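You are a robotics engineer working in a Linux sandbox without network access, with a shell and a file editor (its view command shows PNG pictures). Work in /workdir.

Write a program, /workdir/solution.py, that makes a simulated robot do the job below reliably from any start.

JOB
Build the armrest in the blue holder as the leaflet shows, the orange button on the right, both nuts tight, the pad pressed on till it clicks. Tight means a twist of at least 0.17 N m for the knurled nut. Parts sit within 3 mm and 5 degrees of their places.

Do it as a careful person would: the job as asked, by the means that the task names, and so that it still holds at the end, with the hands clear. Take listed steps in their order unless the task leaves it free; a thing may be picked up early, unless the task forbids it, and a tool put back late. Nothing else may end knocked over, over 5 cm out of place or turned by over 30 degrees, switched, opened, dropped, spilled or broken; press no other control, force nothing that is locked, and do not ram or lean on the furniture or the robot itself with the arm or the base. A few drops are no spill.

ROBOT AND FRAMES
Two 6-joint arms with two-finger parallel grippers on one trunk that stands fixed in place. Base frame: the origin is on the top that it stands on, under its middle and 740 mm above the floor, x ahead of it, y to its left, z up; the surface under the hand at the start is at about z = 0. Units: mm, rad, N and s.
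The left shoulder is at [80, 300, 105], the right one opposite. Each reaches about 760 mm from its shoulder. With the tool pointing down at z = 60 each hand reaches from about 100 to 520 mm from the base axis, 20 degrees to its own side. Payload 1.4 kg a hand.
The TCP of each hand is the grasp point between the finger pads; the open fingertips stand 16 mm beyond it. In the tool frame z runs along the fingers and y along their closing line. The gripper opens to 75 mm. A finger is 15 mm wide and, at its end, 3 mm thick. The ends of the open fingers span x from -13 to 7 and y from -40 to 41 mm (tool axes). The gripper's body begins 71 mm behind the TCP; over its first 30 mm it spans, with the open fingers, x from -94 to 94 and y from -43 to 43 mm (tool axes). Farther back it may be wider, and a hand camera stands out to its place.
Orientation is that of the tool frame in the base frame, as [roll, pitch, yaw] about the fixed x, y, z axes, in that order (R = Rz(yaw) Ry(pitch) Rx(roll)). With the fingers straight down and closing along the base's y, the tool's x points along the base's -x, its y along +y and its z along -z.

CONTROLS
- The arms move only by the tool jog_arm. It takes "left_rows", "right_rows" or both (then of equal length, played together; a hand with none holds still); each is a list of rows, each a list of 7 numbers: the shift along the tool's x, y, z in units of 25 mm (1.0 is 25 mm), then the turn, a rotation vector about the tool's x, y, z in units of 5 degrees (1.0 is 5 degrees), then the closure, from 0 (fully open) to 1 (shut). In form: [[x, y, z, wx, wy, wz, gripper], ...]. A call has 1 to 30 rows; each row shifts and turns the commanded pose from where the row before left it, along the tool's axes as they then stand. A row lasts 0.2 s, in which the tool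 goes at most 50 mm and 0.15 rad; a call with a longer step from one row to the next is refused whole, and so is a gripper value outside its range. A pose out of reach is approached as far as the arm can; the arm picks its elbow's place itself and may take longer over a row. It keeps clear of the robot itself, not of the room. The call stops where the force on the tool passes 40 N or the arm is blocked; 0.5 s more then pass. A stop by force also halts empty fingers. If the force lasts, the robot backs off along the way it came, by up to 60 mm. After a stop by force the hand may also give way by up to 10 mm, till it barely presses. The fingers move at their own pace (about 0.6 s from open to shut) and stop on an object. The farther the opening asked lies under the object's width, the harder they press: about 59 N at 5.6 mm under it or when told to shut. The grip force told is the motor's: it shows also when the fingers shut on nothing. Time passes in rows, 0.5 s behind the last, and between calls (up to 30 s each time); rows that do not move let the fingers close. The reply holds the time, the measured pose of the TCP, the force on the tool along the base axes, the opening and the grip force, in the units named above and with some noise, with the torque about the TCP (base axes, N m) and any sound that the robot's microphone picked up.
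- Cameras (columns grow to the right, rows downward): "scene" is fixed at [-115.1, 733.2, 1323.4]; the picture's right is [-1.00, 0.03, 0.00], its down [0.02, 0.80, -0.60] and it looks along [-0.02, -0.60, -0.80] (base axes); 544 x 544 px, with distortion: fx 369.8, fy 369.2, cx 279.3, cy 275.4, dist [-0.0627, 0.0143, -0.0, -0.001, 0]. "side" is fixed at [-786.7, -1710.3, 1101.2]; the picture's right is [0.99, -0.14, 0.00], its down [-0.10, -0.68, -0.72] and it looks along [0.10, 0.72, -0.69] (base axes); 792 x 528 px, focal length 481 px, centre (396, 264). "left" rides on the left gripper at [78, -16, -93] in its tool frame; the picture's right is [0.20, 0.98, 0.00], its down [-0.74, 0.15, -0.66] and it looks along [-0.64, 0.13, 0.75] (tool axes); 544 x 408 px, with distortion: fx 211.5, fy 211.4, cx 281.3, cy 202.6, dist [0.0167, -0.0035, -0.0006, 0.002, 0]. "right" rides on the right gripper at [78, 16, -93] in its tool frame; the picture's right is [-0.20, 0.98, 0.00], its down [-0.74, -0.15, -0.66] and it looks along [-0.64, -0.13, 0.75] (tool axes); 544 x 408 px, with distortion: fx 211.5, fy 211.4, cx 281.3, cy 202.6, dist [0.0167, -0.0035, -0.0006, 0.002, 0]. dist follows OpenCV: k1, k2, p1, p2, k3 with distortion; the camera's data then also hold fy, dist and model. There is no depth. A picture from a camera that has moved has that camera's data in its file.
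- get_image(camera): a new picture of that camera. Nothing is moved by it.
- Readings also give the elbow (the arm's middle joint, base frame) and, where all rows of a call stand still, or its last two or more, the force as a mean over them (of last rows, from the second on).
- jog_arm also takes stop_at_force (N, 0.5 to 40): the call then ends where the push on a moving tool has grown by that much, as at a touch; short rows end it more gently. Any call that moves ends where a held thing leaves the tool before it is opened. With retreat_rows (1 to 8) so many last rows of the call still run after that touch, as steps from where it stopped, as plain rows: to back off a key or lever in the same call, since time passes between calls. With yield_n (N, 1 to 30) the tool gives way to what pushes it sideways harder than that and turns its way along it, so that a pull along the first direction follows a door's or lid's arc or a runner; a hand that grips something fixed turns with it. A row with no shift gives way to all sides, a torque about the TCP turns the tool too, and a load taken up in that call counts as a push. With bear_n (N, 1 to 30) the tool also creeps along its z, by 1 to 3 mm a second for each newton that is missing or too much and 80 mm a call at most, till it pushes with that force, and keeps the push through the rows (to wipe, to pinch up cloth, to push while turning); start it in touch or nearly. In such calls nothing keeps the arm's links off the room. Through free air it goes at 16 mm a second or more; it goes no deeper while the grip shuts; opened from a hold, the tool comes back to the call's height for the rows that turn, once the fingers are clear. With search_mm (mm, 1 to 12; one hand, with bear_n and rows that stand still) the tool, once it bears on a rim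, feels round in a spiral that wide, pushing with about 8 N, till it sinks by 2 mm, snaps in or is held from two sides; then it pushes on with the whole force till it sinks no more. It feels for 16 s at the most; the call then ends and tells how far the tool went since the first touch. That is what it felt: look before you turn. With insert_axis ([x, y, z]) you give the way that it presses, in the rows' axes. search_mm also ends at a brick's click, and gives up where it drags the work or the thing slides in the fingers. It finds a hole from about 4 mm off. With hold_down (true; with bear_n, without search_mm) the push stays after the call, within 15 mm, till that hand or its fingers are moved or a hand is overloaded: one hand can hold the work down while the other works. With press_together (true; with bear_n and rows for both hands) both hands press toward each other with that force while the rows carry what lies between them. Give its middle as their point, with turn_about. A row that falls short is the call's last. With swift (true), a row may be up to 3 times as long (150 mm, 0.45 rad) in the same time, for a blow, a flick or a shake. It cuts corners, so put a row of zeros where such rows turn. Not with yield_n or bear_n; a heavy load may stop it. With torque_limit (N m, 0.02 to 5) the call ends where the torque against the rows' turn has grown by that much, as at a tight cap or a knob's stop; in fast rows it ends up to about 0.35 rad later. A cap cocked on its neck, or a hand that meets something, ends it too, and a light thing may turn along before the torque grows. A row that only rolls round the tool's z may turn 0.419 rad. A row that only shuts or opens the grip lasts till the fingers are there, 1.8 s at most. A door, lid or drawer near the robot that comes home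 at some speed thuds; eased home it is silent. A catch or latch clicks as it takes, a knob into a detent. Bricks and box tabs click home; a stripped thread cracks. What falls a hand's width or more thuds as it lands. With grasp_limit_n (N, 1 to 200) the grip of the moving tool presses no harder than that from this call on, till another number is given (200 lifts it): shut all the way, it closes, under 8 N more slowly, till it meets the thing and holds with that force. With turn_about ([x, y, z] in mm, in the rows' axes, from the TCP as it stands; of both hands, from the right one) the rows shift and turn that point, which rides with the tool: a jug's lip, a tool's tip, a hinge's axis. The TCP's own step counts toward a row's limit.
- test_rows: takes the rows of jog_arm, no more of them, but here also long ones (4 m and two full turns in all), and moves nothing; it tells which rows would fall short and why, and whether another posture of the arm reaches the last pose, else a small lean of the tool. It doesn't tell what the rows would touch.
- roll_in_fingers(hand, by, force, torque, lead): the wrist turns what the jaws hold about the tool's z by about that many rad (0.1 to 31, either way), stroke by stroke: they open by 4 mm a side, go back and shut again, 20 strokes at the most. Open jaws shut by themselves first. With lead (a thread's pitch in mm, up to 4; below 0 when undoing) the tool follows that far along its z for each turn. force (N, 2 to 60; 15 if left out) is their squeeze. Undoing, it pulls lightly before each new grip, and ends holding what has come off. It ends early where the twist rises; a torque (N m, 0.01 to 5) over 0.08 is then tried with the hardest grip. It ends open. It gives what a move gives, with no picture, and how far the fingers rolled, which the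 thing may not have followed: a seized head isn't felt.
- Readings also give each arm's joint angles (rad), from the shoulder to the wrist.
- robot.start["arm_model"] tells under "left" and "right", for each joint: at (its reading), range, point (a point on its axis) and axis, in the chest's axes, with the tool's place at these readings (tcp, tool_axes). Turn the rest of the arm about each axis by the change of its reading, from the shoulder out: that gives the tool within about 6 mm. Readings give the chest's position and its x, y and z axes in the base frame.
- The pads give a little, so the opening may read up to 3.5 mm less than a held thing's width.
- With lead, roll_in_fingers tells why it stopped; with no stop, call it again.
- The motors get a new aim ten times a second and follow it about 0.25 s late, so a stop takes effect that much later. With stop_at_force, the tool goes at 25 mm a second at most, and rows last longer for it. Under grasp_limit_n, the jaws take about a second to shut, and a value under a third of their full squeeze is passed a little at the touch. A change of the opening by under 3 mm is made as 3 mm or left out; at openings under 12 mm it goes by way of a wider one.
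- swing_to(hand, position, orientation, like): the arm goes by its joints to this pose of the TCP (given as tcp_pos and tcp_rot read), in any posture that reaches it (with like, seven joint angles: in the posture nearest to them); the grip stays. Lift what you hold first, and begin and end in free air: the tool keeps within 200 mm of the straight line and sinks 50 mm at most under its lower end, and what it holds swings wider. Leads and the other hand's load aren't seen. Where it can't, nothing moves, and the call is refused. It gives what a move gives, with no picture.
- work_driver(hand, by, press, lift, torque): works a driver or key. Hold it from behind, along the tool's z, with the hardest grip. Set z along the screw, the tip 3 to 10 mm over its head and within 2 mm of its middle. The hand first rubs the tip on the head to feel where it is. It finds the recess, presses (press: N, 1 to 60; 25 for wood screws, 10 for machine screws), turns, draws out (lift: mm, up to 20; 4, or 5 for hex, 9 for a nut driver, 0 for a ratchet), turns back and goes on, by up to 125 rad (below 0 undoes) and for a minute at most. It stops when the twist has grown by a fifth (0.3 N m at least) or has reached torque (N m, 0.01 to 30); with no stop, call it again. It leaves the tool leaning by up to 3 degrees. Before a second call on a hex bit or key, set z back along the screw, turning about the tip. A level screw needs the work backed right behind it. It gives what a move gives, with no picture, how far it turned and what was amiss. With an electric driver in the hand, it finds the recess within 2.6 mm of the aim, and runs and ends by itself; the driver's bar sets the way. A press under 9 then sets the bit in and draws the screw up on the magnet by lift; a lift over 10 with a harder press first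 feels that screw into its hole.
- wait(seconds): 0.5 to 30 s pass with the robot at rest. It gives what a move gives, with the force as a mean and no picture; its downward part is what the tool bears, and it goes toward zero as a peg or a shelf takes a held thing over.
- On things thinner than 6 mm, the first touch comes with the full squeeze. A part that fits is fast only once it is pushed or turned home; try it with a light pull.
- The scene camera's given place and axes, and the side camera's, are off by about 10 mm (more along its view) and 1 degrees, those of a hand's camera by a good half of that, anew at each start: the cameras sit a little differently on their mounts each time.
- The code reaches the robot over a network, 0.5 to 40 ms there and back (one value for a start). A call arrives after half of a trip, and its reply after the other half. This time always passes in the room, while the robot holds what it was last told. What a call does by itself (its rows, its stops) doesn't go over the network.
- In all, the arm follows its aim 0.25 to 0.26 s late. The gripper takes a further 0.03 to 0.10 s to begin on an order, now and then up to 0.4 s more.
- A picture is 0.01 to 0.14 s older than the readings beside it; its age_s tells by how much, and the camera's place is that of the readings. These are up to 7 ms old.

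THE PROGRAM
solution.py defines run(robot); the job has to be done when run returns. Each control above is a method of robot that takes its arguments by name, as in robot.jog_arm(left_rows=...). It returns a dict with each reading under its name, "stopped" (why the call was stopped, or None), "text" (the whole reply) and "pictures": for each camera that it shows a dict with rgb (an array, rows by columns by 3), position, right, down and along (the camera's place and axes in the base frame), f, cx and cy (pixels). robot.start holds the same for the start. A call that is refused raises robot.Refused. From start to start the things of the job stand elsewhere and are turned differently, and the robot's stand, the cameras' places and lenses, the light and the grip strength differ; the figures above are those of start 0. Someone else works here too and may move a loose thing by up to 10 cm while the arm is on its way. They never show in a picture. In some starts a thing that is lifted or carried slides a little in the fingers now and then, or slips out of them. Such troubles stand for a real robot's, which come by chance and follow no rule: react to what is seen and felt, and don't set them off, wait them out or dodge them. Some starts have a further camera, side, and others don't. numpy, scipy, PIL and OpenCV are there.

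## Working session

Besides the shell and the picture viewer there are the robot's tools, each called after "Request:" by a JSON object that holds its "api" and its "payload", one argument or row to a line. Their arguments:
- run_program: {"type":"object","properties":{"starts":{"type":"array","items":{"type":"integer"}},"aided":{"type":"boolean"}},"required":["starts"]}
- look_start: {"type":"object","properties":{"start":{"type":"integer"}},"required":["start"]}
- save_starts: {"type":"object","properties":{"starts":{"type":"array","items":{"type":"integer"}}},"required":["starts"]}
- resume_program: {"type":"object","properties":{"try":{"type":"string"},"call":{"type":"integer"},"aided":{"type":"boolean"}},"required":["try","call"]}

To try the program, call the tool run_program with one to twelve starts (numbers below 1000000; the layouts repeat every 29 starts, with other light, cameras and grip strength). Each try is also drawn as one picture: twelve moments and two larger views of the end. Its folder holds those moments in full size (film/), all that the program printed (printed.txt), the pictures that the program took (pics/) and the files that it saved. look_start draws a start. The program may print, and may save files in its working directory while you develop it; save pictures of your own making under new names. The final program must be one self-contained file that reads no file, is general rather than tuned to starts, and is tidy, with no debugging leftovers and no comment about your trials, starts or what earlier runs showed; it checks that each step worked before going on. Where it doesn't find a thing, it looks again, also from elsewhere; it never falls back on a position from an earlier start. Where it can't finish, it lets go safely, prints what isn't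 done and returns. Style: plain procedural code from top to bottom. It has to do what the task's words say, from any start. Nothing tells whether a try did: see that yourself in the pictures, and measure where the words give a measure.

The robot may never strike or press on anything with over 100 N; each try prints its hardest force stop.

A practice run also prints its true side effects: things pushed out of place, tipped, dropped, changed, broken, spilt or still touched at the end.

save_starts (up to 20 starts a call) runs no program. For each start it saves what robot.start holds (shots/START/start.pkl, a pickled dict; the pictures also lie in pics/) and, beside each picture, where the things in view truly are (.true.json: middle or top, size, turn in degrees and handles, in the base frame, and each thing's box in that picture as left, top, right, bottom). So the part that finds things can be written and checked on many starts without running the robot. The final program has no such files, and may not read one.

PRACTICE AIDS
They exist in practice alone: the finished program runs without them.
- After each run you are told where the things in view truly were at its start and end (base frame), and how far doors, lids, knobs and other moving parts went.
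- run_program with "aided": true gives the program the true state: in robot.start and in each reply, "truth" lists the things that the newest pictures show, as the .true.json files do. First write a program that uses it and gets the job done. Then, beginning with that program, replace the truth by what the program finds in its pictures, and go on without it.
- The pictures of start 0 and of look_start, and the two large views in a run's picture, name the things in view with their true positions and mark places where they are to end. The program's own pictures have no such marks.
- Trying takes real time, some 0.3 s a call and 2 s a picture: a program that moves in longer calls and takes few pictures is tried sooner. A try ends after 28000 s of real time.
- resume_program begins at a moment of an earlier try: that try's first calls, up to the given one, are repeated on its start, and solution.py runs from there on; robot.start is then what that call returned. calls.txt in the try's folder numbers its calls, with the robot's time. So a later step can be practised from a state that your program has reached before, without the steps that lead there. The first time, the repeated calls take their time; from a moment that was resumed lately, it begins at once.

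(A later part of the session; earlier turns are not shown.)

```bash
cd /workdir && wc -l src/*.py && cat src/d_arm.py
```

```text
   167 src/a_geo.py
    85 src/b_shapes.py
    68 src/c_parts.py
   332 src/d_arm.py
   357 src/e_see.py
   231 src/f_find.py
   145 src/g_plan.py
    61 src/h_steer.py
   188 src/h_z_look.py
   341 src/i_handle.py
    86 src/j_nuts.py
   211 src/k_job.py
  2272 total


# ---------------------------------------------------------------- the robot's own body

FULL_OPENING = 75.
FINGER_LEVELS = ((15.6, (-6.7, 5), (0, 2.9)), (-11.6, (-30.4, 5.4), (.9, 7.4)), (-38, (-54.6, 5.5), (2.6, 18.3)),
                 (-54, (-92, 6), (3, 26)))
FINGER = [np.vstack([oblong(x, y, z) for z, x, y in pair]) for pair in zip(FINGER_LEVELS, FINGER_LEVELS[1:])]
FINGERS = {side: shape(*[piece * (1, side, 1) for piece in FINGER], spacing=3, edges_above=-34) for side in (1, -1)}
FINGER_BALLS = np.array([(x, thick / 2, z, thick / 2) for z, back, thick in (
    (14.2, -8, 3), (9, -12.5, 4), (2, -18.5, 5.2), (-7, -26.5, 6.8), (-18, -36, 10), (-30, -47, 15), (-43, -68, 21))
    for x in np.linspace(back + thick / 2, 5.4 - thick / 2, 3 + (z < 0))])
BODY_BALLS = np.array([(x, y, -72, 18) for x in (-80, -57, -33, -10) for y in (-32, -11, 11, 32)]
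                      + [(-44, 0, z, 38) for z in (-110, -140, -170)]
                      + [(x, 0, -122 + x / 6, 14) for x in (0, 22, 44, 66)], float)
# Spheres round the links: the joint before, the distances along the link and towards its back, and the radius.
UPPER_ARM_RADIUS = 50.
LINK_BALLS = np.array([(3, 37, 0, 40), (3, 74, 0, 38), (3, 74, 42, 36), (3, 74, 68, 38), (3, 35, 38, 32)]
                      + [(2, 252 - 40 * i, 9.8 * i, 40) for i in range(6)] + [(2, 20, 35, 46)]
                      + [(1, 44 * i, 0, UPPER_ARM_RADIUS) for i in range(1, 7)])
SURE_RADIUS, LOW_THINGS = 230., 16.
BEARINGS = turn(2, np.arange(-60, 61, 10) * DEG)[..., 0].T
PARKED = np.array([-1., -.55, 1.72, 1.35, 1.57, 0.])
WRIST_OFF_AXIS = 65.  # any nearer to the first joint's axis, and the tool's pose no longer tells where the elbow is
MAST = np.vstack([(0, 0, 0, 60), np.linspace((0, 0, 40, 32), (0, 0, 160, 32), 4), np.linspace((-14, 0, 100, 32), (-164, 0, 518, 32), 11),
                  (-162, 0, 580, 45), (-162, 0, 650, 45), (-89, 0, 588, 45)])
FIXTURES = [np.array([[*FOOT[hand][:2], z, 62] for z in (0, 50, 100)]) for hand in HANDS] + [MAST]
FOOT_PLATES, BARRED_TO_HANDS = (
    [SimpleNamespace(shape=shape(box), pose=frame(FOOT[hand] * (1, 1, 0)), hand=None) for hand in HANDS]
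    for box in (block(84, 210, (0, 22)), block(84, 222, (0, 66))))


def hand_balls(hand, opening):
    """Spheres (x, y, z, radius in tool axes) that stand for the gripper and its camera."""
    finger = FINGER_BALLS + (0, opening / 2, 0, 0)
    return np.vstack([finger, finger * (1, -1, 1, 1), BODY_BALLS, (86, 18 * MIRROR[hand], -104, 22)])


def arm_balls(hand, q, opening):
    """Centres and radii of the spheres that stand for a whole arm, for one or many sets of joint angles."""
    points, axes, T = linkage(hand, q)
    balls = hand_balls(hand, opening)
    starts = points[..., LINK_BALLS[:, 0].astype(int), :]
    along = unit(points[..., LINK_BALLS[:, 0].astype(int) + 1, :] - starts)
    links = starts + LINK_BALLS[:, 1:2] * along + LINK_BALLS[:, 2:3] * np.cross(along, axes[..., 1:2, :])
    return np.concatenate([carry(T, balls[:, :3]), links], -2), np.r_[balls[:, 3], LINK_BALLS[:, 3]]


def padded(centres, radii):
    """Fewer and larger spheres for an arm, which the other arm's must not touch."""
    links = len(radii) - len(LINK_BALLS)
    kept = np.r_[1:links:3, links:len(radii)]
    return centres[..., kept, :], (radii + 12 + np.r_[np.zeros(links), 35 * (LINK_BALLS[:, 0] == 2)])[kept]


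def room_to(things, centres, radii, table=0.):
    """The distance of each sphere from the nearest of the things and from a table at that height."""
    room = centres[..., 2] - radii - table
    radii = np.broadcast_to(radii, room.shape)
    for thing in things:
        local = carry(inverse(thing.pose), centres)
        near = norm(local - thing.shape.middle) < thing.shape.reach + radii + 40
        if near.any():
            room[near] = np.minimum(room[near], depth(thing.shape.pieces, local[near]) - radii[near])
    return room


def room_between(centres, radii, balls):
    """The least distance between each set of spheres and some fixed spheres."""
    squares = (centres ** 2).sum(-1)[..., None] - 2 * centres @ balls[:, :3].T + (balls[:, :3] ** 2).sum(-1)
    return (np.sqrt(np.maximum(squares, 0)) - balls[:, 3] - radii[:, None]).min((-1, -2))


def standing(*but):
    """The things that have been found and that no hand holds."""
    return [thing for thing in state.things.values() if thing.hand is None and not any(thing is b for b in but)]


def robot_room(hand, q, centres, radii, other_q=None):
    """The distance of an arm's spheres from the mast, the arms' feet, its own axis and the other arm."""
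    arm, other = state.arms[hand], state.arms[OTHER[hand]]
    balls = np.column_stack(padded(*arm_balls(other.hand, other.q if other_q is None else other_q, other.opening)))
    grip, (points, _, tool) = slice(-len(LINK_BALLS)), linkage(hand, q)
    as_read = carry(linkage(hand, q - arm.errors[OFFSET], as_read=True)[2] @ inverse(tool), centres[..., grip, :])
    return np.min([room_between(centres, radii, MAST), norm(points[..., 4, :2] - FOOT[hand][:2]) - WRIST_OFF_AXIS,
                   room_between(centres, radii + 25, FIXTURES[HANDS.index(other.hand)]),
                   room_between(centres[..., :-13, :], radii[:-13] + 10, FIXTURES[HANDS.index(hand)]),
                   room_between(*padded(centres, radii), balls),
                   room_to(BARRED_TO_HANDS, as_read, radii[grip], -np.inf).min(-1)], 0)


def room_to_unseen(hand, centres, radii):
    """The distance of an arm's spheres from wherever the things that have not been found might stand."""
    height = max([SHAPES[KINDS[name]].corners[:, 2].max() for name in state.missing if name != "leaflet"], default=0)
    room = (centres[..., 2] - radii - height)[..., radii < UPPER_ARM_RADIUS].min(-1)
    if "leaflet" in state.missing:
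        room = np.minimum(room, (state.sure_room - centres @ BEARINGS - radii[:, None]).min((-1, -2)))
    return room


def travel_room(hand, q):
    """The free room round the arm, and round what it holds, at each set of joint angles."""
    arm, other = state.arms[hand], state.arms[OTHER[hand]]
    centres, radii = arm_balls(hand, q, arm.opening)
    others = standing() + ([SimpleNamespace(shape=other.load.shape, pose=other.pose @ other.load.pose)] if other.load else [])
    room = np.min([room_to(others, centres, radii, LOW_THINGS).min(-1), robot_room(hand, q, centres, radii),
                   room_to_unseen(hand, centres, radii)], 0)
    if arm.load:
        outline = carry(linkage(hand, q)[2] @ arm.load.pose, arm.load.shape.outline)
        balls = np.vstack(FIXTURES + [np.column_stack(arm_balls(other.hand, other.q, other.opening))[1::2]])
        room = np.min([room, room_to(others, outline, 0.).min(-1),
                       room_between(outline, np.full(outline.shape[-2], 5.), balls)], 0)
    return room


# ---------------------------------------------------------------- calibration model

GEAR_PLAY = np.array([.0028, .001, .0012, .0012, .0016, .0012])


def true_angles(hand, motors, way, burden):
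    """Where the links are when the motors read so and last went that way."""
    errors = state.arms[hand].errors
    return motors + errors[OFFSET] + errors[SAG] * own_weight(hand, motors, burden) + errors[SLACK] * way


def motor_angles(hand, q, way=0.):
    motors = q - state.arms[hand].errors[OFFSET]
    return motors + q - true_angles(hand, motors, way, state.arms[hand].burden)


def joint_margin(hand, q):
    """How far the motors stay from their limits (below zero: out of reach)."""
    motors = q - state.arms[hand].errors[OFFSET]
    return np.minimum(motors - LOWEST, HIGHEST - motors).min(-1)


def note(reading):
    """Takes over a reply's readings."""
    state.reading = reading
    for hand, arm in state.arms.items():
        read = frame(reading[hand + "_tcp_pos"], Rotation.from_euler("xyz", reading[hand + "_tcp_rot"]).as_matrix())
        motors = solve_joints(hand, read, as_read=True)
        arm.way = np.clip(arm.way + (motors - arm.motors) / GEAR_PLAY, -1, 1)
        arm.motors, arm.read, arm.opening = motors, read, reading[hand + "_width"]
        arm.q = true_angles(hand, motors, arm.way, arm.burden)
        arm.pose = linkage(hand, arm.q)[2]
    return reading


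def connect(robot):
    state.robot, state.things, state.missing, state.fitted = robot, {}, dict.fromkeys(KINDS), []
    for hand in HANDS:
        state.arms[hand] = SimpleNamespace(hand=hand, errors=USUAL_ERRORS.copy(), motors=np.zeros(6), way=np.zeros(6),
                                           closure=0., load=None, grip=0., burden=np.zeros(4), stance=None, visited=[PARKED], stops=[],
                                           lag=USUAL_LAG.copy(), lag_doubt=np.diag(LAG_SPREAD ** 2))
    note(robot.start)
    for arm in state.arms.values():
        arm.command, arm.way = arm.read, np.zeros(6)
        picture = robot.start["pictures"][arm.hand]
        arm.mount, arm.size = inverse(arm.read) @ camera_place(picture), picture["rgb"].shape
        arm.lens = np.array([[picture["f"], 0, picture["cx"]], [0, picture.get("fy", picture["f"]), picture["cy"]], [0, 0, 1]])
        arm.dist = np.array(picture.get("dist", np.zeros(5)), float)
    balls = np.vstack([np.column_stack(arm_balls(hand, state.arms[hand].q, FULL_OPENING)) for hand in HANDS]
                      + [np.r_[FOOT[hand], SURE_RADIUS] for hand in HANDS])
    state.sure_room = (balls[:, :3] @ BEARINGS + balls[:, 3:]).max(0)  # no wall can be nearer than what the arms take up


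# ---------------------------------------------------------------- moving

# A soft joint rests away from its command by its friction, a bias, its give under the hand's weight and under the load,
# and the further friction that comes with the torque on it.
STIFFNESS = np.array([80., 80., 80., 10., 10., 10.])
LANDING_SPREAD = np.array([.0025, .003, .004, .003, .0025, .0025])
USUAL_LAG = np.r_[.0075, .0044, .0072, .011, .011, .0115, 0, .002, 0, 0, 0, 0, .08, 1, 1]
LAG_SPREAD = np.r_[np.full(6, .002), np.full(6, .007), .05, .3, .25]
HAND_WEIGHT, GEAR_LOSS, LOAD_FIGURE = np.array([0., 0., -40., 1.]), np.array([0, .174, .135, .055, .163, 0]), 13


def lag_terms(hand, motors, ways):
    """What each of the arm's lag figures adds to the command, for the motors to get there going those ways."""
    burden = state.arms[hand].burden
    torques = [-load_torque(hand, motors, HAND_WEIGHT), -load_torque(hand, motors, burden),
               ways * GEAR_LOSS * abs(own_weight(hand, motors, burden))]
    return np.concatenate([np.eye(6) * ways[..., None], np.eye(6) + 0 * ways[..., None],
                           np.stack(torques, -1) / STIFFNESS[:, None]], -1)


def learn_lag(hand, command, ways, moved):
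    """Updates the lag figures from where the joints that were to move have come to rest; slow moves tell most."""
    arm, used = state.arms[hand], ways != 0
    terms = lag_terms(hand, arm.motors, ways)[used]
    seen = (command - arm.motors + .003 * ways * (moved * ways < .001))[used]
    fading = .04 * (np.arange(len(arm.lag)) < 12)
    lag = arm.lag + fading * (USUAL_LAG - arm.lag)
    doubt = arm.lag_doubt + np.diag(fading * LAG_SPREAD ** 2)
    spread = terms @ doubt @ terms.T + np.diag(((1.5 * LANDING_SPREAD) ** 2 + (.08 * moved) ** 2)[used])
    gain, most = doubt @ terms.T @ np.linalg.inv(spread), 2.5 * np.sqrt(np.diag(spread))
    arm.lag, arm.lag_doubt = lag + gain @ (seen - terms @ lag).clip(-most, most), doubt - gain @ terms @ doubt


def forget_lag(arm, figure):
    arm.lag_doubt[figure], arm.lag_doubt[:, figure] = 0, 0
    arm.lag[figure], arm.lag_doubt[figure, figure] = USUAL_LAG[figure], LAG_SPREAD[figure] ** 2


def spaced(hand, start, waypoints, pace):
    """Motor angles, one set for each row, along straight lines in joint space through the waypoints."""
    path = []
    for last, goal in zip([start, *waypoints], waypoints):
        poses = linkage(hand, np.linspace(last, goal, 9), as_read=True)[2]
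        steps = np.array([gap(a, b) for a, b in zip(poses, poses[1:])])
        count = int(8 * max(norm(steps[:, :3]).max() / 48, norm(steps[:, 3:]).max() / .145) / pace) + 1
        path += list(np.linspace(last, goal, count + 1)[1:])


def rows_for(hand, commands):
    """Rows that lead the commanded pose through the motor angles."""
    arm, rows = state.arms[hand], []
    path = spaced(hand, solve_joints(hand, arm.command, as_read=True), commands, 1.)
    for T in linkage(hand, path, as_read=True)[2]:
        step = inverse(arm.command) @ T
        shift, spin = step[:3, 3].round(1), Rotation.from_matrix(step[:3, :3]).as_rotvec().round(4)
        arm.command = arm.command @ frame(shift, Rotation.from_rotvec(spin).as_matrix())
        rows.append([*shift / 25, *spin / (5 * DEG), arm.closure])
    return rows


def command_anew(hand):
    """Sets the commanded pose afresh, to hold the arm where it is, after rows that were not carried out."""
    arm = state.arms[hand]
    motors = (arm.motors + lag_terms(hand, arm.motors, np.zeros(6)) @ arm.lag).clip(LOWEST, HIGHEST)
    for T in (linkage(hand, motors, as_read=True)[2], arm.read):
        arm.command = T
        try:
            return note(state.robot.swing_to(hand=hand, position=list(T[:3, 3]), like=list(np.insert(motors, 2, 0)),
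                                             orientation=list(Rotation.from_matrix(T[:3, :3]).as_euler("xyz"))))
        except state.robot.Refused:
            continue
    return None


def play(hand, rows, **options):
    """Sends the rows; returns why they were cut short, if they were."""
    for first in range(0, len(rows), 30):
        try:
            reply = note(state.robot.jog_arm(**{hand + "_rows": rows[first:first + 30]}, **options))
        except state.robot.Refused:
            command_anew(hand)
            return "refused"
        state.clicks += "snap" in reply["text"].partition("heard:")[2]
        if reply["stopped"] or "out of reach" in reply["text"]:
            state.arms[hand].stops.append(state.arms[hand].pose)
            command_anew(hand)
            return reply["stopped"] or "out of reach"
    return None


def still(hand, count):
    return [[0.] * 6 + [state.arms[hand].closure]] * count


def drive(hand, path, free=True, forces=np.zeros(3), at=np.zeros(3), **options):
    """Leads the motors along a path, each command ahead by the joint's lag; in free air that lag is learnt.

    With forces, one for each pose on the path, the arm also pushes that way at that point.
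    """
    arm = state.arms[hand]
    trail = np.vstack([arm.motors, path])
    ways = np.sign(np.diff(trail, axis=0).round(4))
    pushing = forces @ jacobian(hand, arm.q, at)[:3] / 1000 / STIFFNESS
    commands = path + pushing + lag_terms(hand, path, ways) @ arm.lag
    taking_up_friction = commands[0] - path[0] + arm.motors
    commands = np.vstack([taking_up_friction, commands]).clip(LOWEST - .03, HIGHEST + .03)
    stopped = play(hand, rows_for(hand, commands) + still(hand, 1), **options)
    if free and not stopped:
        learn_lag(hand, commands[-1], ways[-1] * (ways[-1] == ways[-2:][0]), (arm.motors - trail[-3:][0]))
    return stopped


def leg_is_free(hand, a, b, wanted):
    """Whether the straight line in joint space keeps the wanted room, or at least what its ends have."""
    count = int(abs(b - a).max() / .03) + 3
    room = travel_room(hand, np.linspace(a, b, count))
    away = np.linspace(0, abs(b - a).max(), count) * 40
    return (room >= np.minimum(wanted, np.minimum(room[0] - 1 + away, room[-1] - 1 + away[::-1]))).all()


def route(hand, goal, wanted=22.):
    """Waypoints in joint space from the arm's place to the goal, clear of everything that is known."""
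    start = state.arms[hand].q
    if leg_is_free(hand, start, goal, wanted):
        return [goal]
    ends = linkage(hand, np.array([start, goal]))[2]
    raised = [solve_joints(hand, shifted(T, UP * rise - back * T[:3, 2])) for T in ends
              for rise, back in ((40, 0), (90, 0), (160, 0), (0, 50), (50, 50), (120, 50))]
    near = np.repeat([start, goal], 20, 0) + state.rng.normal(size=(40, 6)) * (.12, .15, .15, .2, .25, .3) - (0, .1, .1, 0, 0, 0)
    tilted = [q - (0, back, 0, up, 0, 0) for q in (start, goal) for back, up in ((.15, 0), (.35, .1), (.6, .2))]
    spread = state.rng.normal(size=(160, 6)) * (.4, .35, .35, .35, .35, .5) - (0, .35, .1, .1, 0, 0)
    between = start + (goal - start) * state.rng.random((160, 1)) + spread * np.linspace(.3, 1.5, 160)[:, None]
    nodes = np.vstack([state.arms[hand].visited[-12:], raised, tilted, near, between])
    nodes = nodes[joint_margin(hand, nodes) > .02]
    nodes = np.vstack([start, goal, nodes[travel_room(hand, nodes) > wanted][:100]])
    lengths = norm((nodes[:, None] - nodes) * (1.5, 1.5, 1.2, .8, .8, .5)) + .1
    checked = set()
    for _ in range(400):
        costs, before = dijkstra(lengths, indices=0, return_predecessors=True)
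        if not np.isfinite(costs[1]):
            break
        path = [1]
        while path[0]:
            path.insert(0, before[path[0]])
        for i, j in zip(path, path[1:]):
            if (i, j) not in checked and not leg_is_free(hand, nodes[i], nodes[j], wanted):
                lengths[i, j] = lengths[j, i] = np.inf
                break
            checked.add((i, j))
        else:
            return list(nodes[path[1:]])
    if wanted > 10:
        return route(hand, goal, wanted / 2)
    raise Trouble(f"no free way for the {hand} arm")


def travel(hand, q):
    """Moves the arm through free air to these joint angles."""
    arm = state.arms[hand]
    waypoints = route(hand, q)
    arm.visited += waypoints
    if drive(hand, spaced(hand, arm.motors, list(motor_angles(hand, np.array(waypoints))), .55 if arm.load else .85)):
        raise Trouble(f"the {hand} arm was stopped on its way")
```

```bash
cd /workdir && cat src/g_plan.py
```

```text
# ---------------------------------------------------------------- choosing grips

BACK_OFF, RISKY = 42., 30.
SPARES = np.array([18., 12., 6.])  # by how much the fingers open beyond a part: the widest that there is room for
SWING_LOAD = 2.  # kg mm about the closing line that count as one unit of cost, since they make a part swing in the fingers


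def opening_for(width, spare=SPARES[0]):
    return min(width + spare, FULL_OPENING)


def backed(T, by=BACK_OFF):
    """The tool drawn back along its fingers."""
    return shifted(T, -by * T[..., :3, 2])


def spun(shape, pose):
    """All poses in which the shape looks the same, along a new last batch axis."""
    return pose[..., None, :, :] @ frame(R=turn(2, np.arange(shape.spins) * 2 * np.pi / shape.spins))


def ease(room, radii):
    """The room round spheres as a share of what they should have: little for a fingertip, more for the bulk."""
    return (room / np.minimum(1 + .6 * radii, 12)).min(-1)


def grips(shape):
    """The ways to grip a shape that stay clear of it, as a table of hand, width, dislike and tool pose in the shape's frame."""
    found, closing = [], (turn(2, -np.pi / 2), np.eye(3), turn(0, np.pi / 2))
    for hand, place in itertools.product(HANDS, shape.sites):
        flips = (0, np.pi) if shape.spins == 1 or place.axis == 2 else (0,)
        leans = np.arange(72 // (shape.spins if place.axis == 2 else 1)) * 5 * DEG
        R = np.concatenate([closing[place.axis] @ turn(2, flip) @ turn(1, leans) for flip in flips])
        holds, balls = frame(place.point - R @ (-1, 0, place.bite), R), hand_balls(hand, opening_for(place.width))
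        centres = carry(np.array([holds, backed(holds, BACK_OFF / 2), backed(holds)]), balls[:, :3])
        clear = ease(depth(shape.pieces, centres) - balls[:, 3], balls[:, 3]).min(0)
        found += [(hand, place.width, place.dislike + 1 / min(room, 1), hold) for room, hold in zip(clear, holds) if room > .5]
    return np.array(found, [("hand", "U5"), ("width", float), ("dislike", float), ("hold", float, (4, 4))])


def along_path(tools, path):
    """The tool poses drawn back and raised by each pair of distances on the path, along a new first axis."""
    return np.array([shifted(backed(tools, back), UP * rise) for back, rise in path])


def awkwardness(hand, tools, path, opening, things, mass=0.):
    """A cost for the path at each tool pose: over RISKY if it is barely within reach or clear, infinite if it is not.

    Poses in which the mass makes the arm sag far, and those like the ones at which the hand has been stopped, cost more.
    """
    flat = tools.reshape(-1, 4, 4)
    cost = np.full(len(flat), np.inf)
    able = np.flatnonzero(carry(flat, np.array([(86., 0, -104), (-80, 0, -72)]))[..., 2].min(1) > 18)
    able = able[joint_margin(hand, solve_joints(hand, flat[able])) > 0]
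    for batch in np.array_split(able, len(able) // 300 + 1):
        q = solve_joints(hand, along_path(flat[batch], path))
        margin = joint_margin(hand, q).min(0)
        batch, q, margin = batch[margin > .03], q[:, margin > .03], margin[margin > .03]
        centres, radii = arm_balls(hand, q, opening)
        room = ease(room_to(things, centres, radii), radii).min(0)
        clear = room > .2
        room = np.minimum(room[clear], robot_room(hand, q[:, clear], centres[:, clear], radii, PARKED).min(0) / 20)
        risk = RISKY * (room < .45) + RISKY * (margin[clear] < .06)
        sag = mass / 9.81e-3 * (load_torque(hand, q[0, clear], np.array([0, 0, 0, 1.])) ** 2 / STIFFNESS).sum(-1)
        cost[batch[clear]] = np.where(room > .2, 1 / room.clip(.1, 1.5) + .15 / margin[clear].clip(None, .35) + risk + (sag / 40) ** 4, np.inf)
    marks = np.array([(0., 0, 0), (0, 0, -80), (0, 60, 0)])
    for stop in state.arms[hand].stops:
        cost[able] += 6 * np.exp(-(norm(carry(flat[able], marks) - carry(stop, marks)).max(-1) / 80) ** 2)
    return cost.reshape(tools.shape[:-2])


def hold_costs(shape, choices, poses, things, rise=40., spare=SPARES[0]):
    """The cost of each grip for a shape at these poses and their likes, if it comes from or goes up by rise."""
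    path, likes = ((0, 0), (BACK_OFF / 2, 0), (BACK_OFF, 0), (0, rise / 2), (0, rise)), spun(shape, poses)
    levers = np.cross(choices["hold"][:, :3, 1], shape.centre - carry(choices["hold"], (0, 0, 5))[:, 0])
    costs = abs(likes[..., 2, :3] @ levers.T) * shape.mass / SWING_LOAD
    for hand, width in np.unique(choices[["hand", "width"]]):
        same = (choices["hand"] == hand) & (choices["width"] == width)
        tools = likes[..., None, :, :] @ choices["hold"][same]
        costs[..., same] += awkwardness(hand, tools, path, opening_for(width, spare), things, shape.mass)
    return costs


def seat_costs(shape, choices, goal, things, rise):
    """The cost of each grip at the seat, where the fingers may have to open less than usual."""
    wide, narrow = (hold_costs(shape, choices, goal, things, rise, spare).min(0) for spare in SPARES[[0, -1]])
    return np.minimum(wide, narrow + 6)


def free_spots(thing, count, kinds):
    """Random poses for the thing on free parts of the table, in the ways to rest that have these numbers."""
    rests, kinds = np.array(thing.shape.rests), state.rng.choice(kinds, 24 * count)
    places = state.rng.uniform((130, -450, 0), (540, 450, 0), (len(kinds), 3))
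    poses = frame(places, turn(2, state.rng.uniform(0, 2 * np.pi, len(kinds)))) @ rests[kinds]
    outlines = carry(poses, thing.shape.outline[::3])
    room = np.minimum(room_to(standing(thing) + FOOT_PLATES, outlines, 0., -np.inf),
                      room_to([state.things["holder"]], outlines, 14., -np.inf))
    on_table = depth([state.table], outlines[..., :2]).max(-1) < -10
    return poses[on_table & (room.min(-1) > 25) & (norm(outlines[..., :2]).min(-1) > 100)][:count]


def stopovers(thing, choices, ends, things, count):
    """Free spots at which a grip that suits one end of the move (given by its costs there) suits the spot, too."""
    like_now = rest_like(thing.shape, thing.pose)
    spots, chosen = free_spots(thing, count * 6, [0, like_now, *range(len(thing.shape.rests) if like_now else 1)]), []
    for costs in ends:
        able = np.flatnonzero(costs < costs.min() + RISKY / 2)
        few = choices[state.rng.permutation(able)[:max(3, 24 // thing.shape.spins)]]
        chosen += list(np.argsort(hold_costs(thing.shape, few, spots, things).min((1, 2)))[:count // 2])
    return list(spots[np.unique(chosen)])


def plan_move(thing, goal, rise, later):
    """The first move of the easiest way to the goal, which may lead over places where the thing is gripped anew.

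    If the things as they will stand later are given, the thing is only to be set aside until then.
    """
    shape, choices, now = thing.shape, grips(thing.shape), standing(thing)
    always = now + [other for other in later if not any(other is present for present in now)]
    taking = hold_costs(shape, choices, thing.pose, now)
    poses, costs = [thing.pose, goal], [taking.min(0), seat_costs(shape, choices, goal, later or now, rise)]
    if not np.isfinite(np.min(costs, 1)).all():
        raise Trouble(f"no hand can take the {thing.name} to its seat")
    for count, enough in ((0, 8), (30, 14), (50, 24), (80, 45), (120, np.inf)):
        if count:
            spots = stopovers(thing, choices, costs[:2], always, count // (4 if shape.spins == ROUND else 1))
            spots += state.stopovers.pop(thing.name, [])
            for first in range(0, len(spots), 10):
                costs += list(hold_costs(shape, choices, np.array(spots[first:first + 10]), always).min(1))
            poses += spots
        table = np.array(costs)
        moves = np.array([(row + table + choices["dislike"]).min(1) for row in table])
        moves[1, 0] += np.inf if later else 0
        lengths, onward = dijkstra(moves, indices=1, return_predecessors=True)
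        if lengths[0] < enough:
            break
    else:
        raise Trouble(f"no grip on the {thing.name} leads to its seat")
    best = (table[0] + table[onward[0]] + choices["dislike"]).argmin()
    state.stopovers[thing.name] = [poses[onward[onward[0]]]] if onward[onward[0]] > 1 else []
    hand, width, _, hold = choices[best]
    return SimpleNamespace(hand=str(hand), width=width, hold=spun(shape, np.eye(4))[taking[:, best].argmin()] @ hold,
                           goal=poses[onward[0]] if onward[0] > 1 else None, cost=lengths[0])
```

```bash
cd /workdir && cat src/i_handle.py
```

```text
# ---------------------------------------------------------------- watching

IN_HAND, SLIP = (2.5, 1.5, 2.5, 2.5, 4, 2.5), (6, .3, 6, .5, 6, .5)
ON_SEAT, NEW_STANCE, SAME_STANCE = (.5, .5, .2, .2, .2, .4), (3, .45), (1.2, .25)
BETWEEN_PADS = np.array([0., 0., 5.])


def assembly():
    """The holder and the parts that have been fitted, the last one first."""
    return [state.things[name] for name in ["holder", *state.fitted][::-1]]


def share_seen(shot, thing, point, radius):
    """The share of the thing's edges round about a point that the camera sees."""
    weights = thing.shape.length / (1 + (norm(carry(pose_in(shot, thing), thing.shape.at) - point) / radius) ** 4)
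    return weights[visible_edges(shot, thing)[0]].sum() / weights.sum()


def take_post(hand, base, joint, tool_poses, first_eye):
    """Puts this hand where its camera sees the joint from another side than the first eye does.

    It keeps clear of the other hand at those poses.
    """
    worker = state.arms[OTHER[hand]]
    thing, first_sight = worker.load, unit(joint - first_eye)
    centres, radii = padded(*arm_balls(worker.hand, solve_joints(worker.hand, np.array(tool_poses)), FULL_OPENING))
    swept = np.column_stack([centres.reshape(-1, 3), np.tile(radii, len(centres))])
    outline = carry(np.array(tool_poses) @ thing.pose, thing.shape.outline).reshape(-1, 3)
    swept = np.vstack([swept, np.c_[outline, np.full(len(outline), 12)]])
    for distances in ((130, 220), (190, 300), (280, 420)):
        q, sights = viewpoints(hand, joint[None], distances, 300)
        clear = room_between(*padded(*arm_balls(hand, q, state.arms[hand].opening)), swept) > 5
        q, sights = q[clear], sights[clear]
        sideways = np.cross(unit(sights), first_sight)
        worth = (norm(sideways) + 2 * abs(sideways[:, 2])) * norm(sights[:, :2]) / norm(sights) ** 2
        ranked = []
        for i in np.argsort(-worth)[:30]:
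            shot = virtual_shot(hand, q[i])
            seen = [share_seen(shot, part, joint, 10 + thing.shape.reach / 2) for part in (thing, base)]
            ranked.append((worth[i] * np.prod(seen), i))
        for merit, i in sorted(ranked, reverse=True)[:3]:
            try:
                if merit > 0:
                    return travel(hand, q[i])
            except Trouble:
                continue
    return None


def fit_at_assembly(shots, thing, spread, fresh):
    """Fits a thing, and the cameras' places, to pictures that show it near the assembly."""
    built = [part for part in assembly() if part is not thing]
    for shot in shots if fresh else ():
        align(shot, built)
    fit(shots, [thing, *built], [spread] + [ON_SEAT] * len(built), (7, 6, 5, 4, 3, 2, 2) if fresh else (5, 3, 2, 2),
        NEW_STANCE if fresh else SAME_STANCE, blind=.3)


def as_reached(shot, pose):
    """A pose that the picture shows, in terms of the joint readings of the arm that took it."""
    stance = shot.stances[shot.hand]
    return linkage(shot.hand, stance.q)[2] @ inverse(stance.pose) @ pose


# ---------------------------------------------------------------- picking up and setting down

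GRIP_TOLERANCE = np.array([1.5, 1.5, 1.2, .03, .03, .03])


def back_off(hand, opening, by=BACK_OFF):
    """Opens the fingers and draws them back."""
    arm = state.arms[hand]
    set_fingers(hand, opening)
    while by > 5 and joint_margin(hand, solve_joints(hand, backed(arm.pose, by))) < .03:
        by -= 8
    glide(hand, gap(arm.pose, backed(arm.pose, by)), step=14)


def unload(hand):
    """Counts the hand as empty; returns what it held."""
    arm = state.arms[hand]
    thing, arm.load, arm.burden = arm.load, None, np.zeros(4)
    thing.pose, thing.hand = arm.pose @ thing.pose, None
    return thing


def check_grip(hand):
    """Gives the held thing up for lost if the fingers have shut."""
    arm = state.arms[hand]
    if arm.opening < arm.grip * .4:
        thing = unload(hand)
        forget(thing, [thing.origin, thing.pose[:3, 3]])
        raise Trouble(f"the {thing.name} has slipped out of the fingers")


def pick_up(thing, move):
    """Grips the thing as planned and lifts it."""
    hand, arm = move.hand, state.arms[move.hand]
    park(OTHER[hand])
    hold, expected = move.hold, thing.pose
    arm.closure = 1 - opening_for(move.width) / FULL_OPENING
    travel(hand, solve_joints(hand, backed(thing.pose @ hold)))
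    for stand_off in (12, 0):
        shot = take(hand)
        recover([shot], thing, thing.spread, (3, 3, 1.5, .3, .3, 1), [thing.pose], .55)
        shown, length = support([shot], thing)
        print("  pick", thing.name, np.array((shown, length)), gap(expected, thing.pose) / (1, 1, 1, DEG, DEG, DEG), state.robot.n)
        if shown < (.2 if thing.shape.coiled else .48) and length > 30:
            thing.pose = expected
            raise Trouble(f"the {thing.name} is not where it was")
        thing.pose, arm.stance.drift = as_reached(shot, thing.pose), np.zeros(6)
        steer(hand, backed(thing.pose @ hold, stand_off), GRIP_TOLERANCE * (1 + stand_off / 6))
    arm.grip = set_fingers(hand, 0)
    print("  width", arm.grip, gap(arm.pose, thing.pose @ hold))
    if not max(move.width - 4.5, 2) < arm.grip < move.width + 2:
        back_off(hand, max(opening_for(move.width), min(arm.grip + 8, FULL_OPENING)))
        raise Trouble(f"the {thing.name} is not between the fingers")
    thing.origin, held = thing.pose[:3, 3], inverse(arm.pose) @ thing.pose
    thing.pose = shifted(inverse(hold), (held @ hold)[:3, 3] * (1, 0, 1))
    thing.hand, arm.load = hand, thing
    arm.burden = thing.shape.mass * np.r_[carry(thing.pose, thing.shape.centre), 1]
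    forget_lag(arm, LOAD_FIGURE)
    glide(hand, np.r_[0, 0, 36, 0, 0, 0.])
    look_at_load(hand)


def look_at_load(hand, shots=None):
    """Measures, by default with the hand's own camera, how the held thing sits in the fingers; returns how far it has slid."""
    check_grip(hand)
    arm = state.arms[hand]
    thing, before = arm.load, arm.load.pose
    swings = np.array((0, 0, 14, -14, 28, -28, 42, -42, 56, -56, 70, -70, 84, -84)) * DEG
    guesses = frame(BETWEEN_PADS, turn(1, swings)) @ frame(-BETWEEN_PADS) @ before
    recover(shots or [take(hand)], thing, IN_HAND, SLIP, [] if thing.shape.coiled else guesses, .72)
    arm.burden = thing.shape.mass * np.r_[carry(thing.pose, thing.shape.centre), 1]
    print("  in hand", round(thing.support, 2), gap(before, thing.pose) / (1, 1, 1, DEG, DEG, DEG), state.robot.n)
    return norm(carry(thing.pose, thing.shape.corners) - carry(before, thing.shape.corners)).max()


def let_go(hand):
    """Opens the fingers round the held thing and draws them back."""
    arm = state.arms[hand]
    check_grip(hand)
    arm.burden = np.zeros(4)
    drive(hand, arm.motors[None])
    others, openings = standing(), [opening_for(arm.grip + 1, spare) for spare in SPARES]
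    unload(hand)
    rooms = [ease(room_to(others, centres, radii, -np.inf), radii)
             for centres, radii in (arm_balls(hand, arm.q, opening) for opening in openings)]
    back_off(hand, openings[(np.minimum(rooms, .45) + SPARES / 100).argmax()])


def costs_at(hand, goals, rise):
    """How awkward it is to lower the held thing by rise onto each of the goals and to let go of it there."""
    arm = state.arms[hand]
    return awkwardness(hand, goals @ inverse(arm.load.pose), ((0, 0), (BACK_OFF, 0), (0, rise)), arm.opening + 7, standing(),
                       arm.load.shape.mass)


def aim_for(hand, goal, rise):
    """Of the like poses of the held thing at the goal, the one that suits the arm best."""
    thing = state.arms[hand].load
    goals = spun(thing.shape, goal)
    margins = joint_margin(hand, solve_joints(hand, along_path(goals @ inverse(thing.pose), ((0, 0), (0, rise))))).min(0)
    if margins.max() < .02:
        raise Trouble(f"the {thing.name} is held in a way that does not suit its place")
    costs = np.min([costs_at(hand, shifted(goals, UP * short), rise - short) + 4 * short for short in (0, 2.5, 5)], 0)
    return goals[costs.argmin() if np.isfinite(costs.min()) else margins.argmax()]


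def hover(hand, goal, rise, more=(0,)):
    """Carries the held thing to rise above the goal, or more if it can; returns the like of the goal that it is over."""
    thing = state.arms[hand].load
    for _ in range(4):
        goal = aim_for(hand, goal, rise)
        q = solve_joints(hand, shifted(goal, UP * np.add(rise, more)[:, None]) @ inverse(thing.pose))
        travel(hand, q[joint_margin(hand, q) > .02][0])
        if look_at_load(hand) < 8:
            return goal
    raise Trouble(f"the {thing.name} keeps sliding in the fingers")


def set_on_table(hand, spot):
    """Lowers the held thing until the table bears it and lets go."""
    arm = state.arms[hand]
    park(OTHER[hand])
    thing, spot = arm.load, hover(hand, spot, 25)
    steer(hand, shifted(spot, UP * 5) @ inverse(thing.pose), GRIP_TOLERANCE * 1.5)
    glide(hand, gap(arm.pose, shifted(spot, UP * -3) @ inverse(thing.pose)), step=4, free=False)
    print("  on table", gap(arm.pose @ thing.pose, spot))
    let_go(hand)
    thing.pose, thing.spread = shifted(spot, (thing.pose - spot)[:3, 3] * (1, 1, 0)), ON_TABLE


def lift_clear(hand):
    """Lifts the held thing off whatever it is on."""
    arm, rises = state.arms[hand], np.arange(0., 140, 5)
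    look_at_load(hand)
    tools = shifted(arm.pose, UP * rises[:, None])
    room = room_to(standing(), carry(tools @ arm.load.pose, arm.load.shape.outline), 0.).min(-1)
    room[joint_margin(hand, solve_joints(hand, tools)) < .03] = -np.inf
    if room[0] < 8 and np.isfinite(room.max()):
        glide(hand, np.r_[UP * rises[room.clip(None, 8).argmax()], 0, 0, 0], free=False)


def put_down(hand):
    """Sets the held thing on a free part of the table; if the grip allows no better, aslant, to settle by itself."""
    thing = state.arms[hand].load
    lift_clear(hand)
    for slant in (0, 20, 40, 70):
        spots = free_spots(thing, 200, range(len(thing.shape.rests)))
        axes = turn(2, state.rng.uniform(0, 2 * np.pi, len(spots)))
        spots = frame(spots[:, :3, 3], axes @ turn(0, slant * DEG) @ axes.transpose(0, 2, 1) @ spots[:, :3, :3])
        spots = shifted(spots, -UP * carry(spots, thing.shape.corners)[..., 2:].min(1))
        costs = costs_at(hand, spun(thing.shape, spots), 25).min(-1) - 4 * spots[:, 2, 2]
        if costs.min() < RISKY / 2:
            set_on_table(hand, spots[costs.argmin()])
            return slant and forget(thing, [thing.pose[:3, 3]])
    raise Trouble(f"there is no place to put the {thing.name} down")


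# ---------------------------------------------------------------- guiding a part onto its seat

def worst_support(shots, things):
    """The support for the things in that picture which shows enough of them and bears them out least."""
    shown, lengths = np.array([[support([shot], thing) for thing in things] for shot in shots]).T
    return ((shown * lengths).sum(0) / (lengths.sum(0) + 1e-6))[lengths.sum(0) > 40].min(initial=1.)


def locate(hand, shots, fresh):
    """Finds where the held thing is against the assembly, in pictures of which the first is the hand's own."""
    thing, stance, best = state.arms[hand].load, shots[0].stances[hand], (-1,)
    for attempt in range(3):
        if thing.shape.coiled and not fresh:  # its outline is so vague that fit after fit would wander off
            thing.pose = thing.first_seen
        if attempt == 2 and not thing.shape.coiled:
            look_at_load(hand, shots)
        for shot in shots[1:] if attempt == 2 else ():
            align(shot, [thing], 11)
        fit_at_assembly([place_shot(shot) for shot in shots], thing, np.multiply(IN_HAND, .5), fresh or attempt)
        merit = min(worst_support(shots, [thing]) + .3 * thing.shape.coiled, worst_support(shots, assembly()) + .05)
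        if merit - .04 * attempt > best[0]:
            best = merit - .04 * attempt, thing.pose, stance.drift
        _, thing.pose, stance.drift = best
        if best[0] > .64:
            break
    if fresh:
        thing.first_seen = thing.pose
    return pose_in(place_shot(shots[0]), thing)


def bring_over(hand, base, step):
    """Takes the held thing to just above the base and posts the other hand to watch; returns the seat on the base."""
    arm, watcher = state.arms[hand], OTHER[hand]
    low = hover(hand, shifted(base.pose @ step.seat, UP * step.stop), step.entry + 7 - step.stop, (25, 15, 5, 0))
    seat, tool = shifted(low, -UP * step.stop), low @ inverse(arm.load.pose)
    height, joint = (arm.pose @ arm.load.pose - seat)[2, 3], seat[:3, 3] + UP * step.entry
    steer(hand, shifted(tool, UP * (min(step.entry + 12, height) - step.stop)), GRIP_TOLERANCE * 3)
    seat, shots = inverse(base.pose) @ seat, [take(hand)]
    for _ in range(1 if support(shots, base)[1] > 80 else 2):
        take_post(watcher, base, joint, [arm.pose, tool, backed(tool)], shots[-1].pose[:3, 3])
        shots.append(take(watcher))
    return seat, shots


def measure(hand, base, seat, first_shots=None):
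    """Looks with both cameras; returns the nudge that would seat the held thing, and where that thing is."""
    check_grip(hand)
    thing, shots = state.arms[hand].load, first_shots or [take(hand), take(OTHER[hand])]
    now = locate(hand, shots, fresh=bool(first_shots))
    error = gap(now, base.pose @ seat)
    print("  guide", thing.name, (error / (1, 1, 1, DEG, DEG, DEG)).round(1), [[float(round(support([s], t)[0], 2)) for s in shots] for t in (thing, base)], state.robot.n)
    if norm(error[:2]) > 30 or norm(error[3:5]) > 14 * DEG:
        raise Trouble(f"the {thing.name} has slid in the fingers")
    return error, now[:3, 3]


def enter(hand, base, seat, step, shots):
    """Lines the held thing up above the point where it meets the base, and lowers it a little beyond that point."""
    shape = state.arms[hand].load.shape
    tolerance = np.array([step.play, step.play, 2.5, .02, .02, .1 if shape.spins == ROUND else step.play / shape.reach])
    for attempt in range(12):
        error, point = measure(hand, base, shifted(seat, (step.ahead, 0, 0)), None if attempt else shots)
        high = -error[2] > step.entry + 7
        ready = attempt and not high and (abs(error / tolerance)[[0, 1, 3, 4, 5]] < 1 + attempt / 8).all()
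        error[2] += max(step.entry - 7, step.stop) if ready else step.entry + 3.5
        tolerance[2] = 1.2 if high else 2.5
        if trim(hand, error, point, tolerance, free=not ready and error[2] < 2.5):
            break
        if ready:
            return
    raise Trouble(f"the {step.name} cannot be lined up")


def lower(hand, base, seat, step):
    """Lowers the held thing along its guide as long as it follows; returns whether it got down, and its height."""
    lowest, eased, stalls = np.inf, False, 0
    for _ in range(10):
        error, point = measure(hand, base, seat)
        height, aside = -error[2], norm(error[:2])
        stalled, inside = height > lowest - .5, height < step.entry - 2.5
        if aside < 6.5 and height < step.stop + (min(4, step.entry / 3) if stalled else 1.2):
            return True, height
        stalls = stalls + 1 if stalled else 0
        if aside > (2 + step.play + (step.entry - height) / 30 if inside else 1.5 * step.play) or stalls > 4 * inside:
            break
        askew = inside and norm(error[3:5]) > .025 and not eased
        down = 0 if askew else min(height - step.stop + 3, 8 + (step.entry - height) * .6 if inside else 4)
        lowest, eased = min(lowest, height), askew
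        if glide(hand, np.r_[error[:2], -down, error[3:]], point, step=5, free=False):
            raise Trouble(f"the {step.name} was stopped on its way down")
    return False, height


def slide_on(hand, base, seat, step, shots):
    """Lines the held thing up and lowers it as far as the step says, backing up where it meets the rim."""
    for attempt in range(3):
        enter(hand, base, seat, step, None if attempt else shots)
        down, height = lower(hand, base, seat, step)
        if down:
            return
        glide(hand, np.r_[UP * (step.entry + 9 - height), 0, 0, 0], free=False)
    raise Trouble(f"the {step.name} does not go onto the {step.base}")


def guide_on(hand, step):
    """Guides the held thing onto its base and lets go; after a failure the other hand watches from elsewhere."""
    base = state.things[step.base]
    for tries_left in (2, 1, 0):
        seat, shots = bring_over(hand, base, step)
        try:
            slide_on(hand, base, seat, step, shots)
            return let_go(hand)
        except Trouble as trouble:
            if not (tries_left and state.arms[hand].load):
                raise
            print(f"Trying again: {trouble}.")
            lift_clear(hand)
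            park(OTHER[hand])
```

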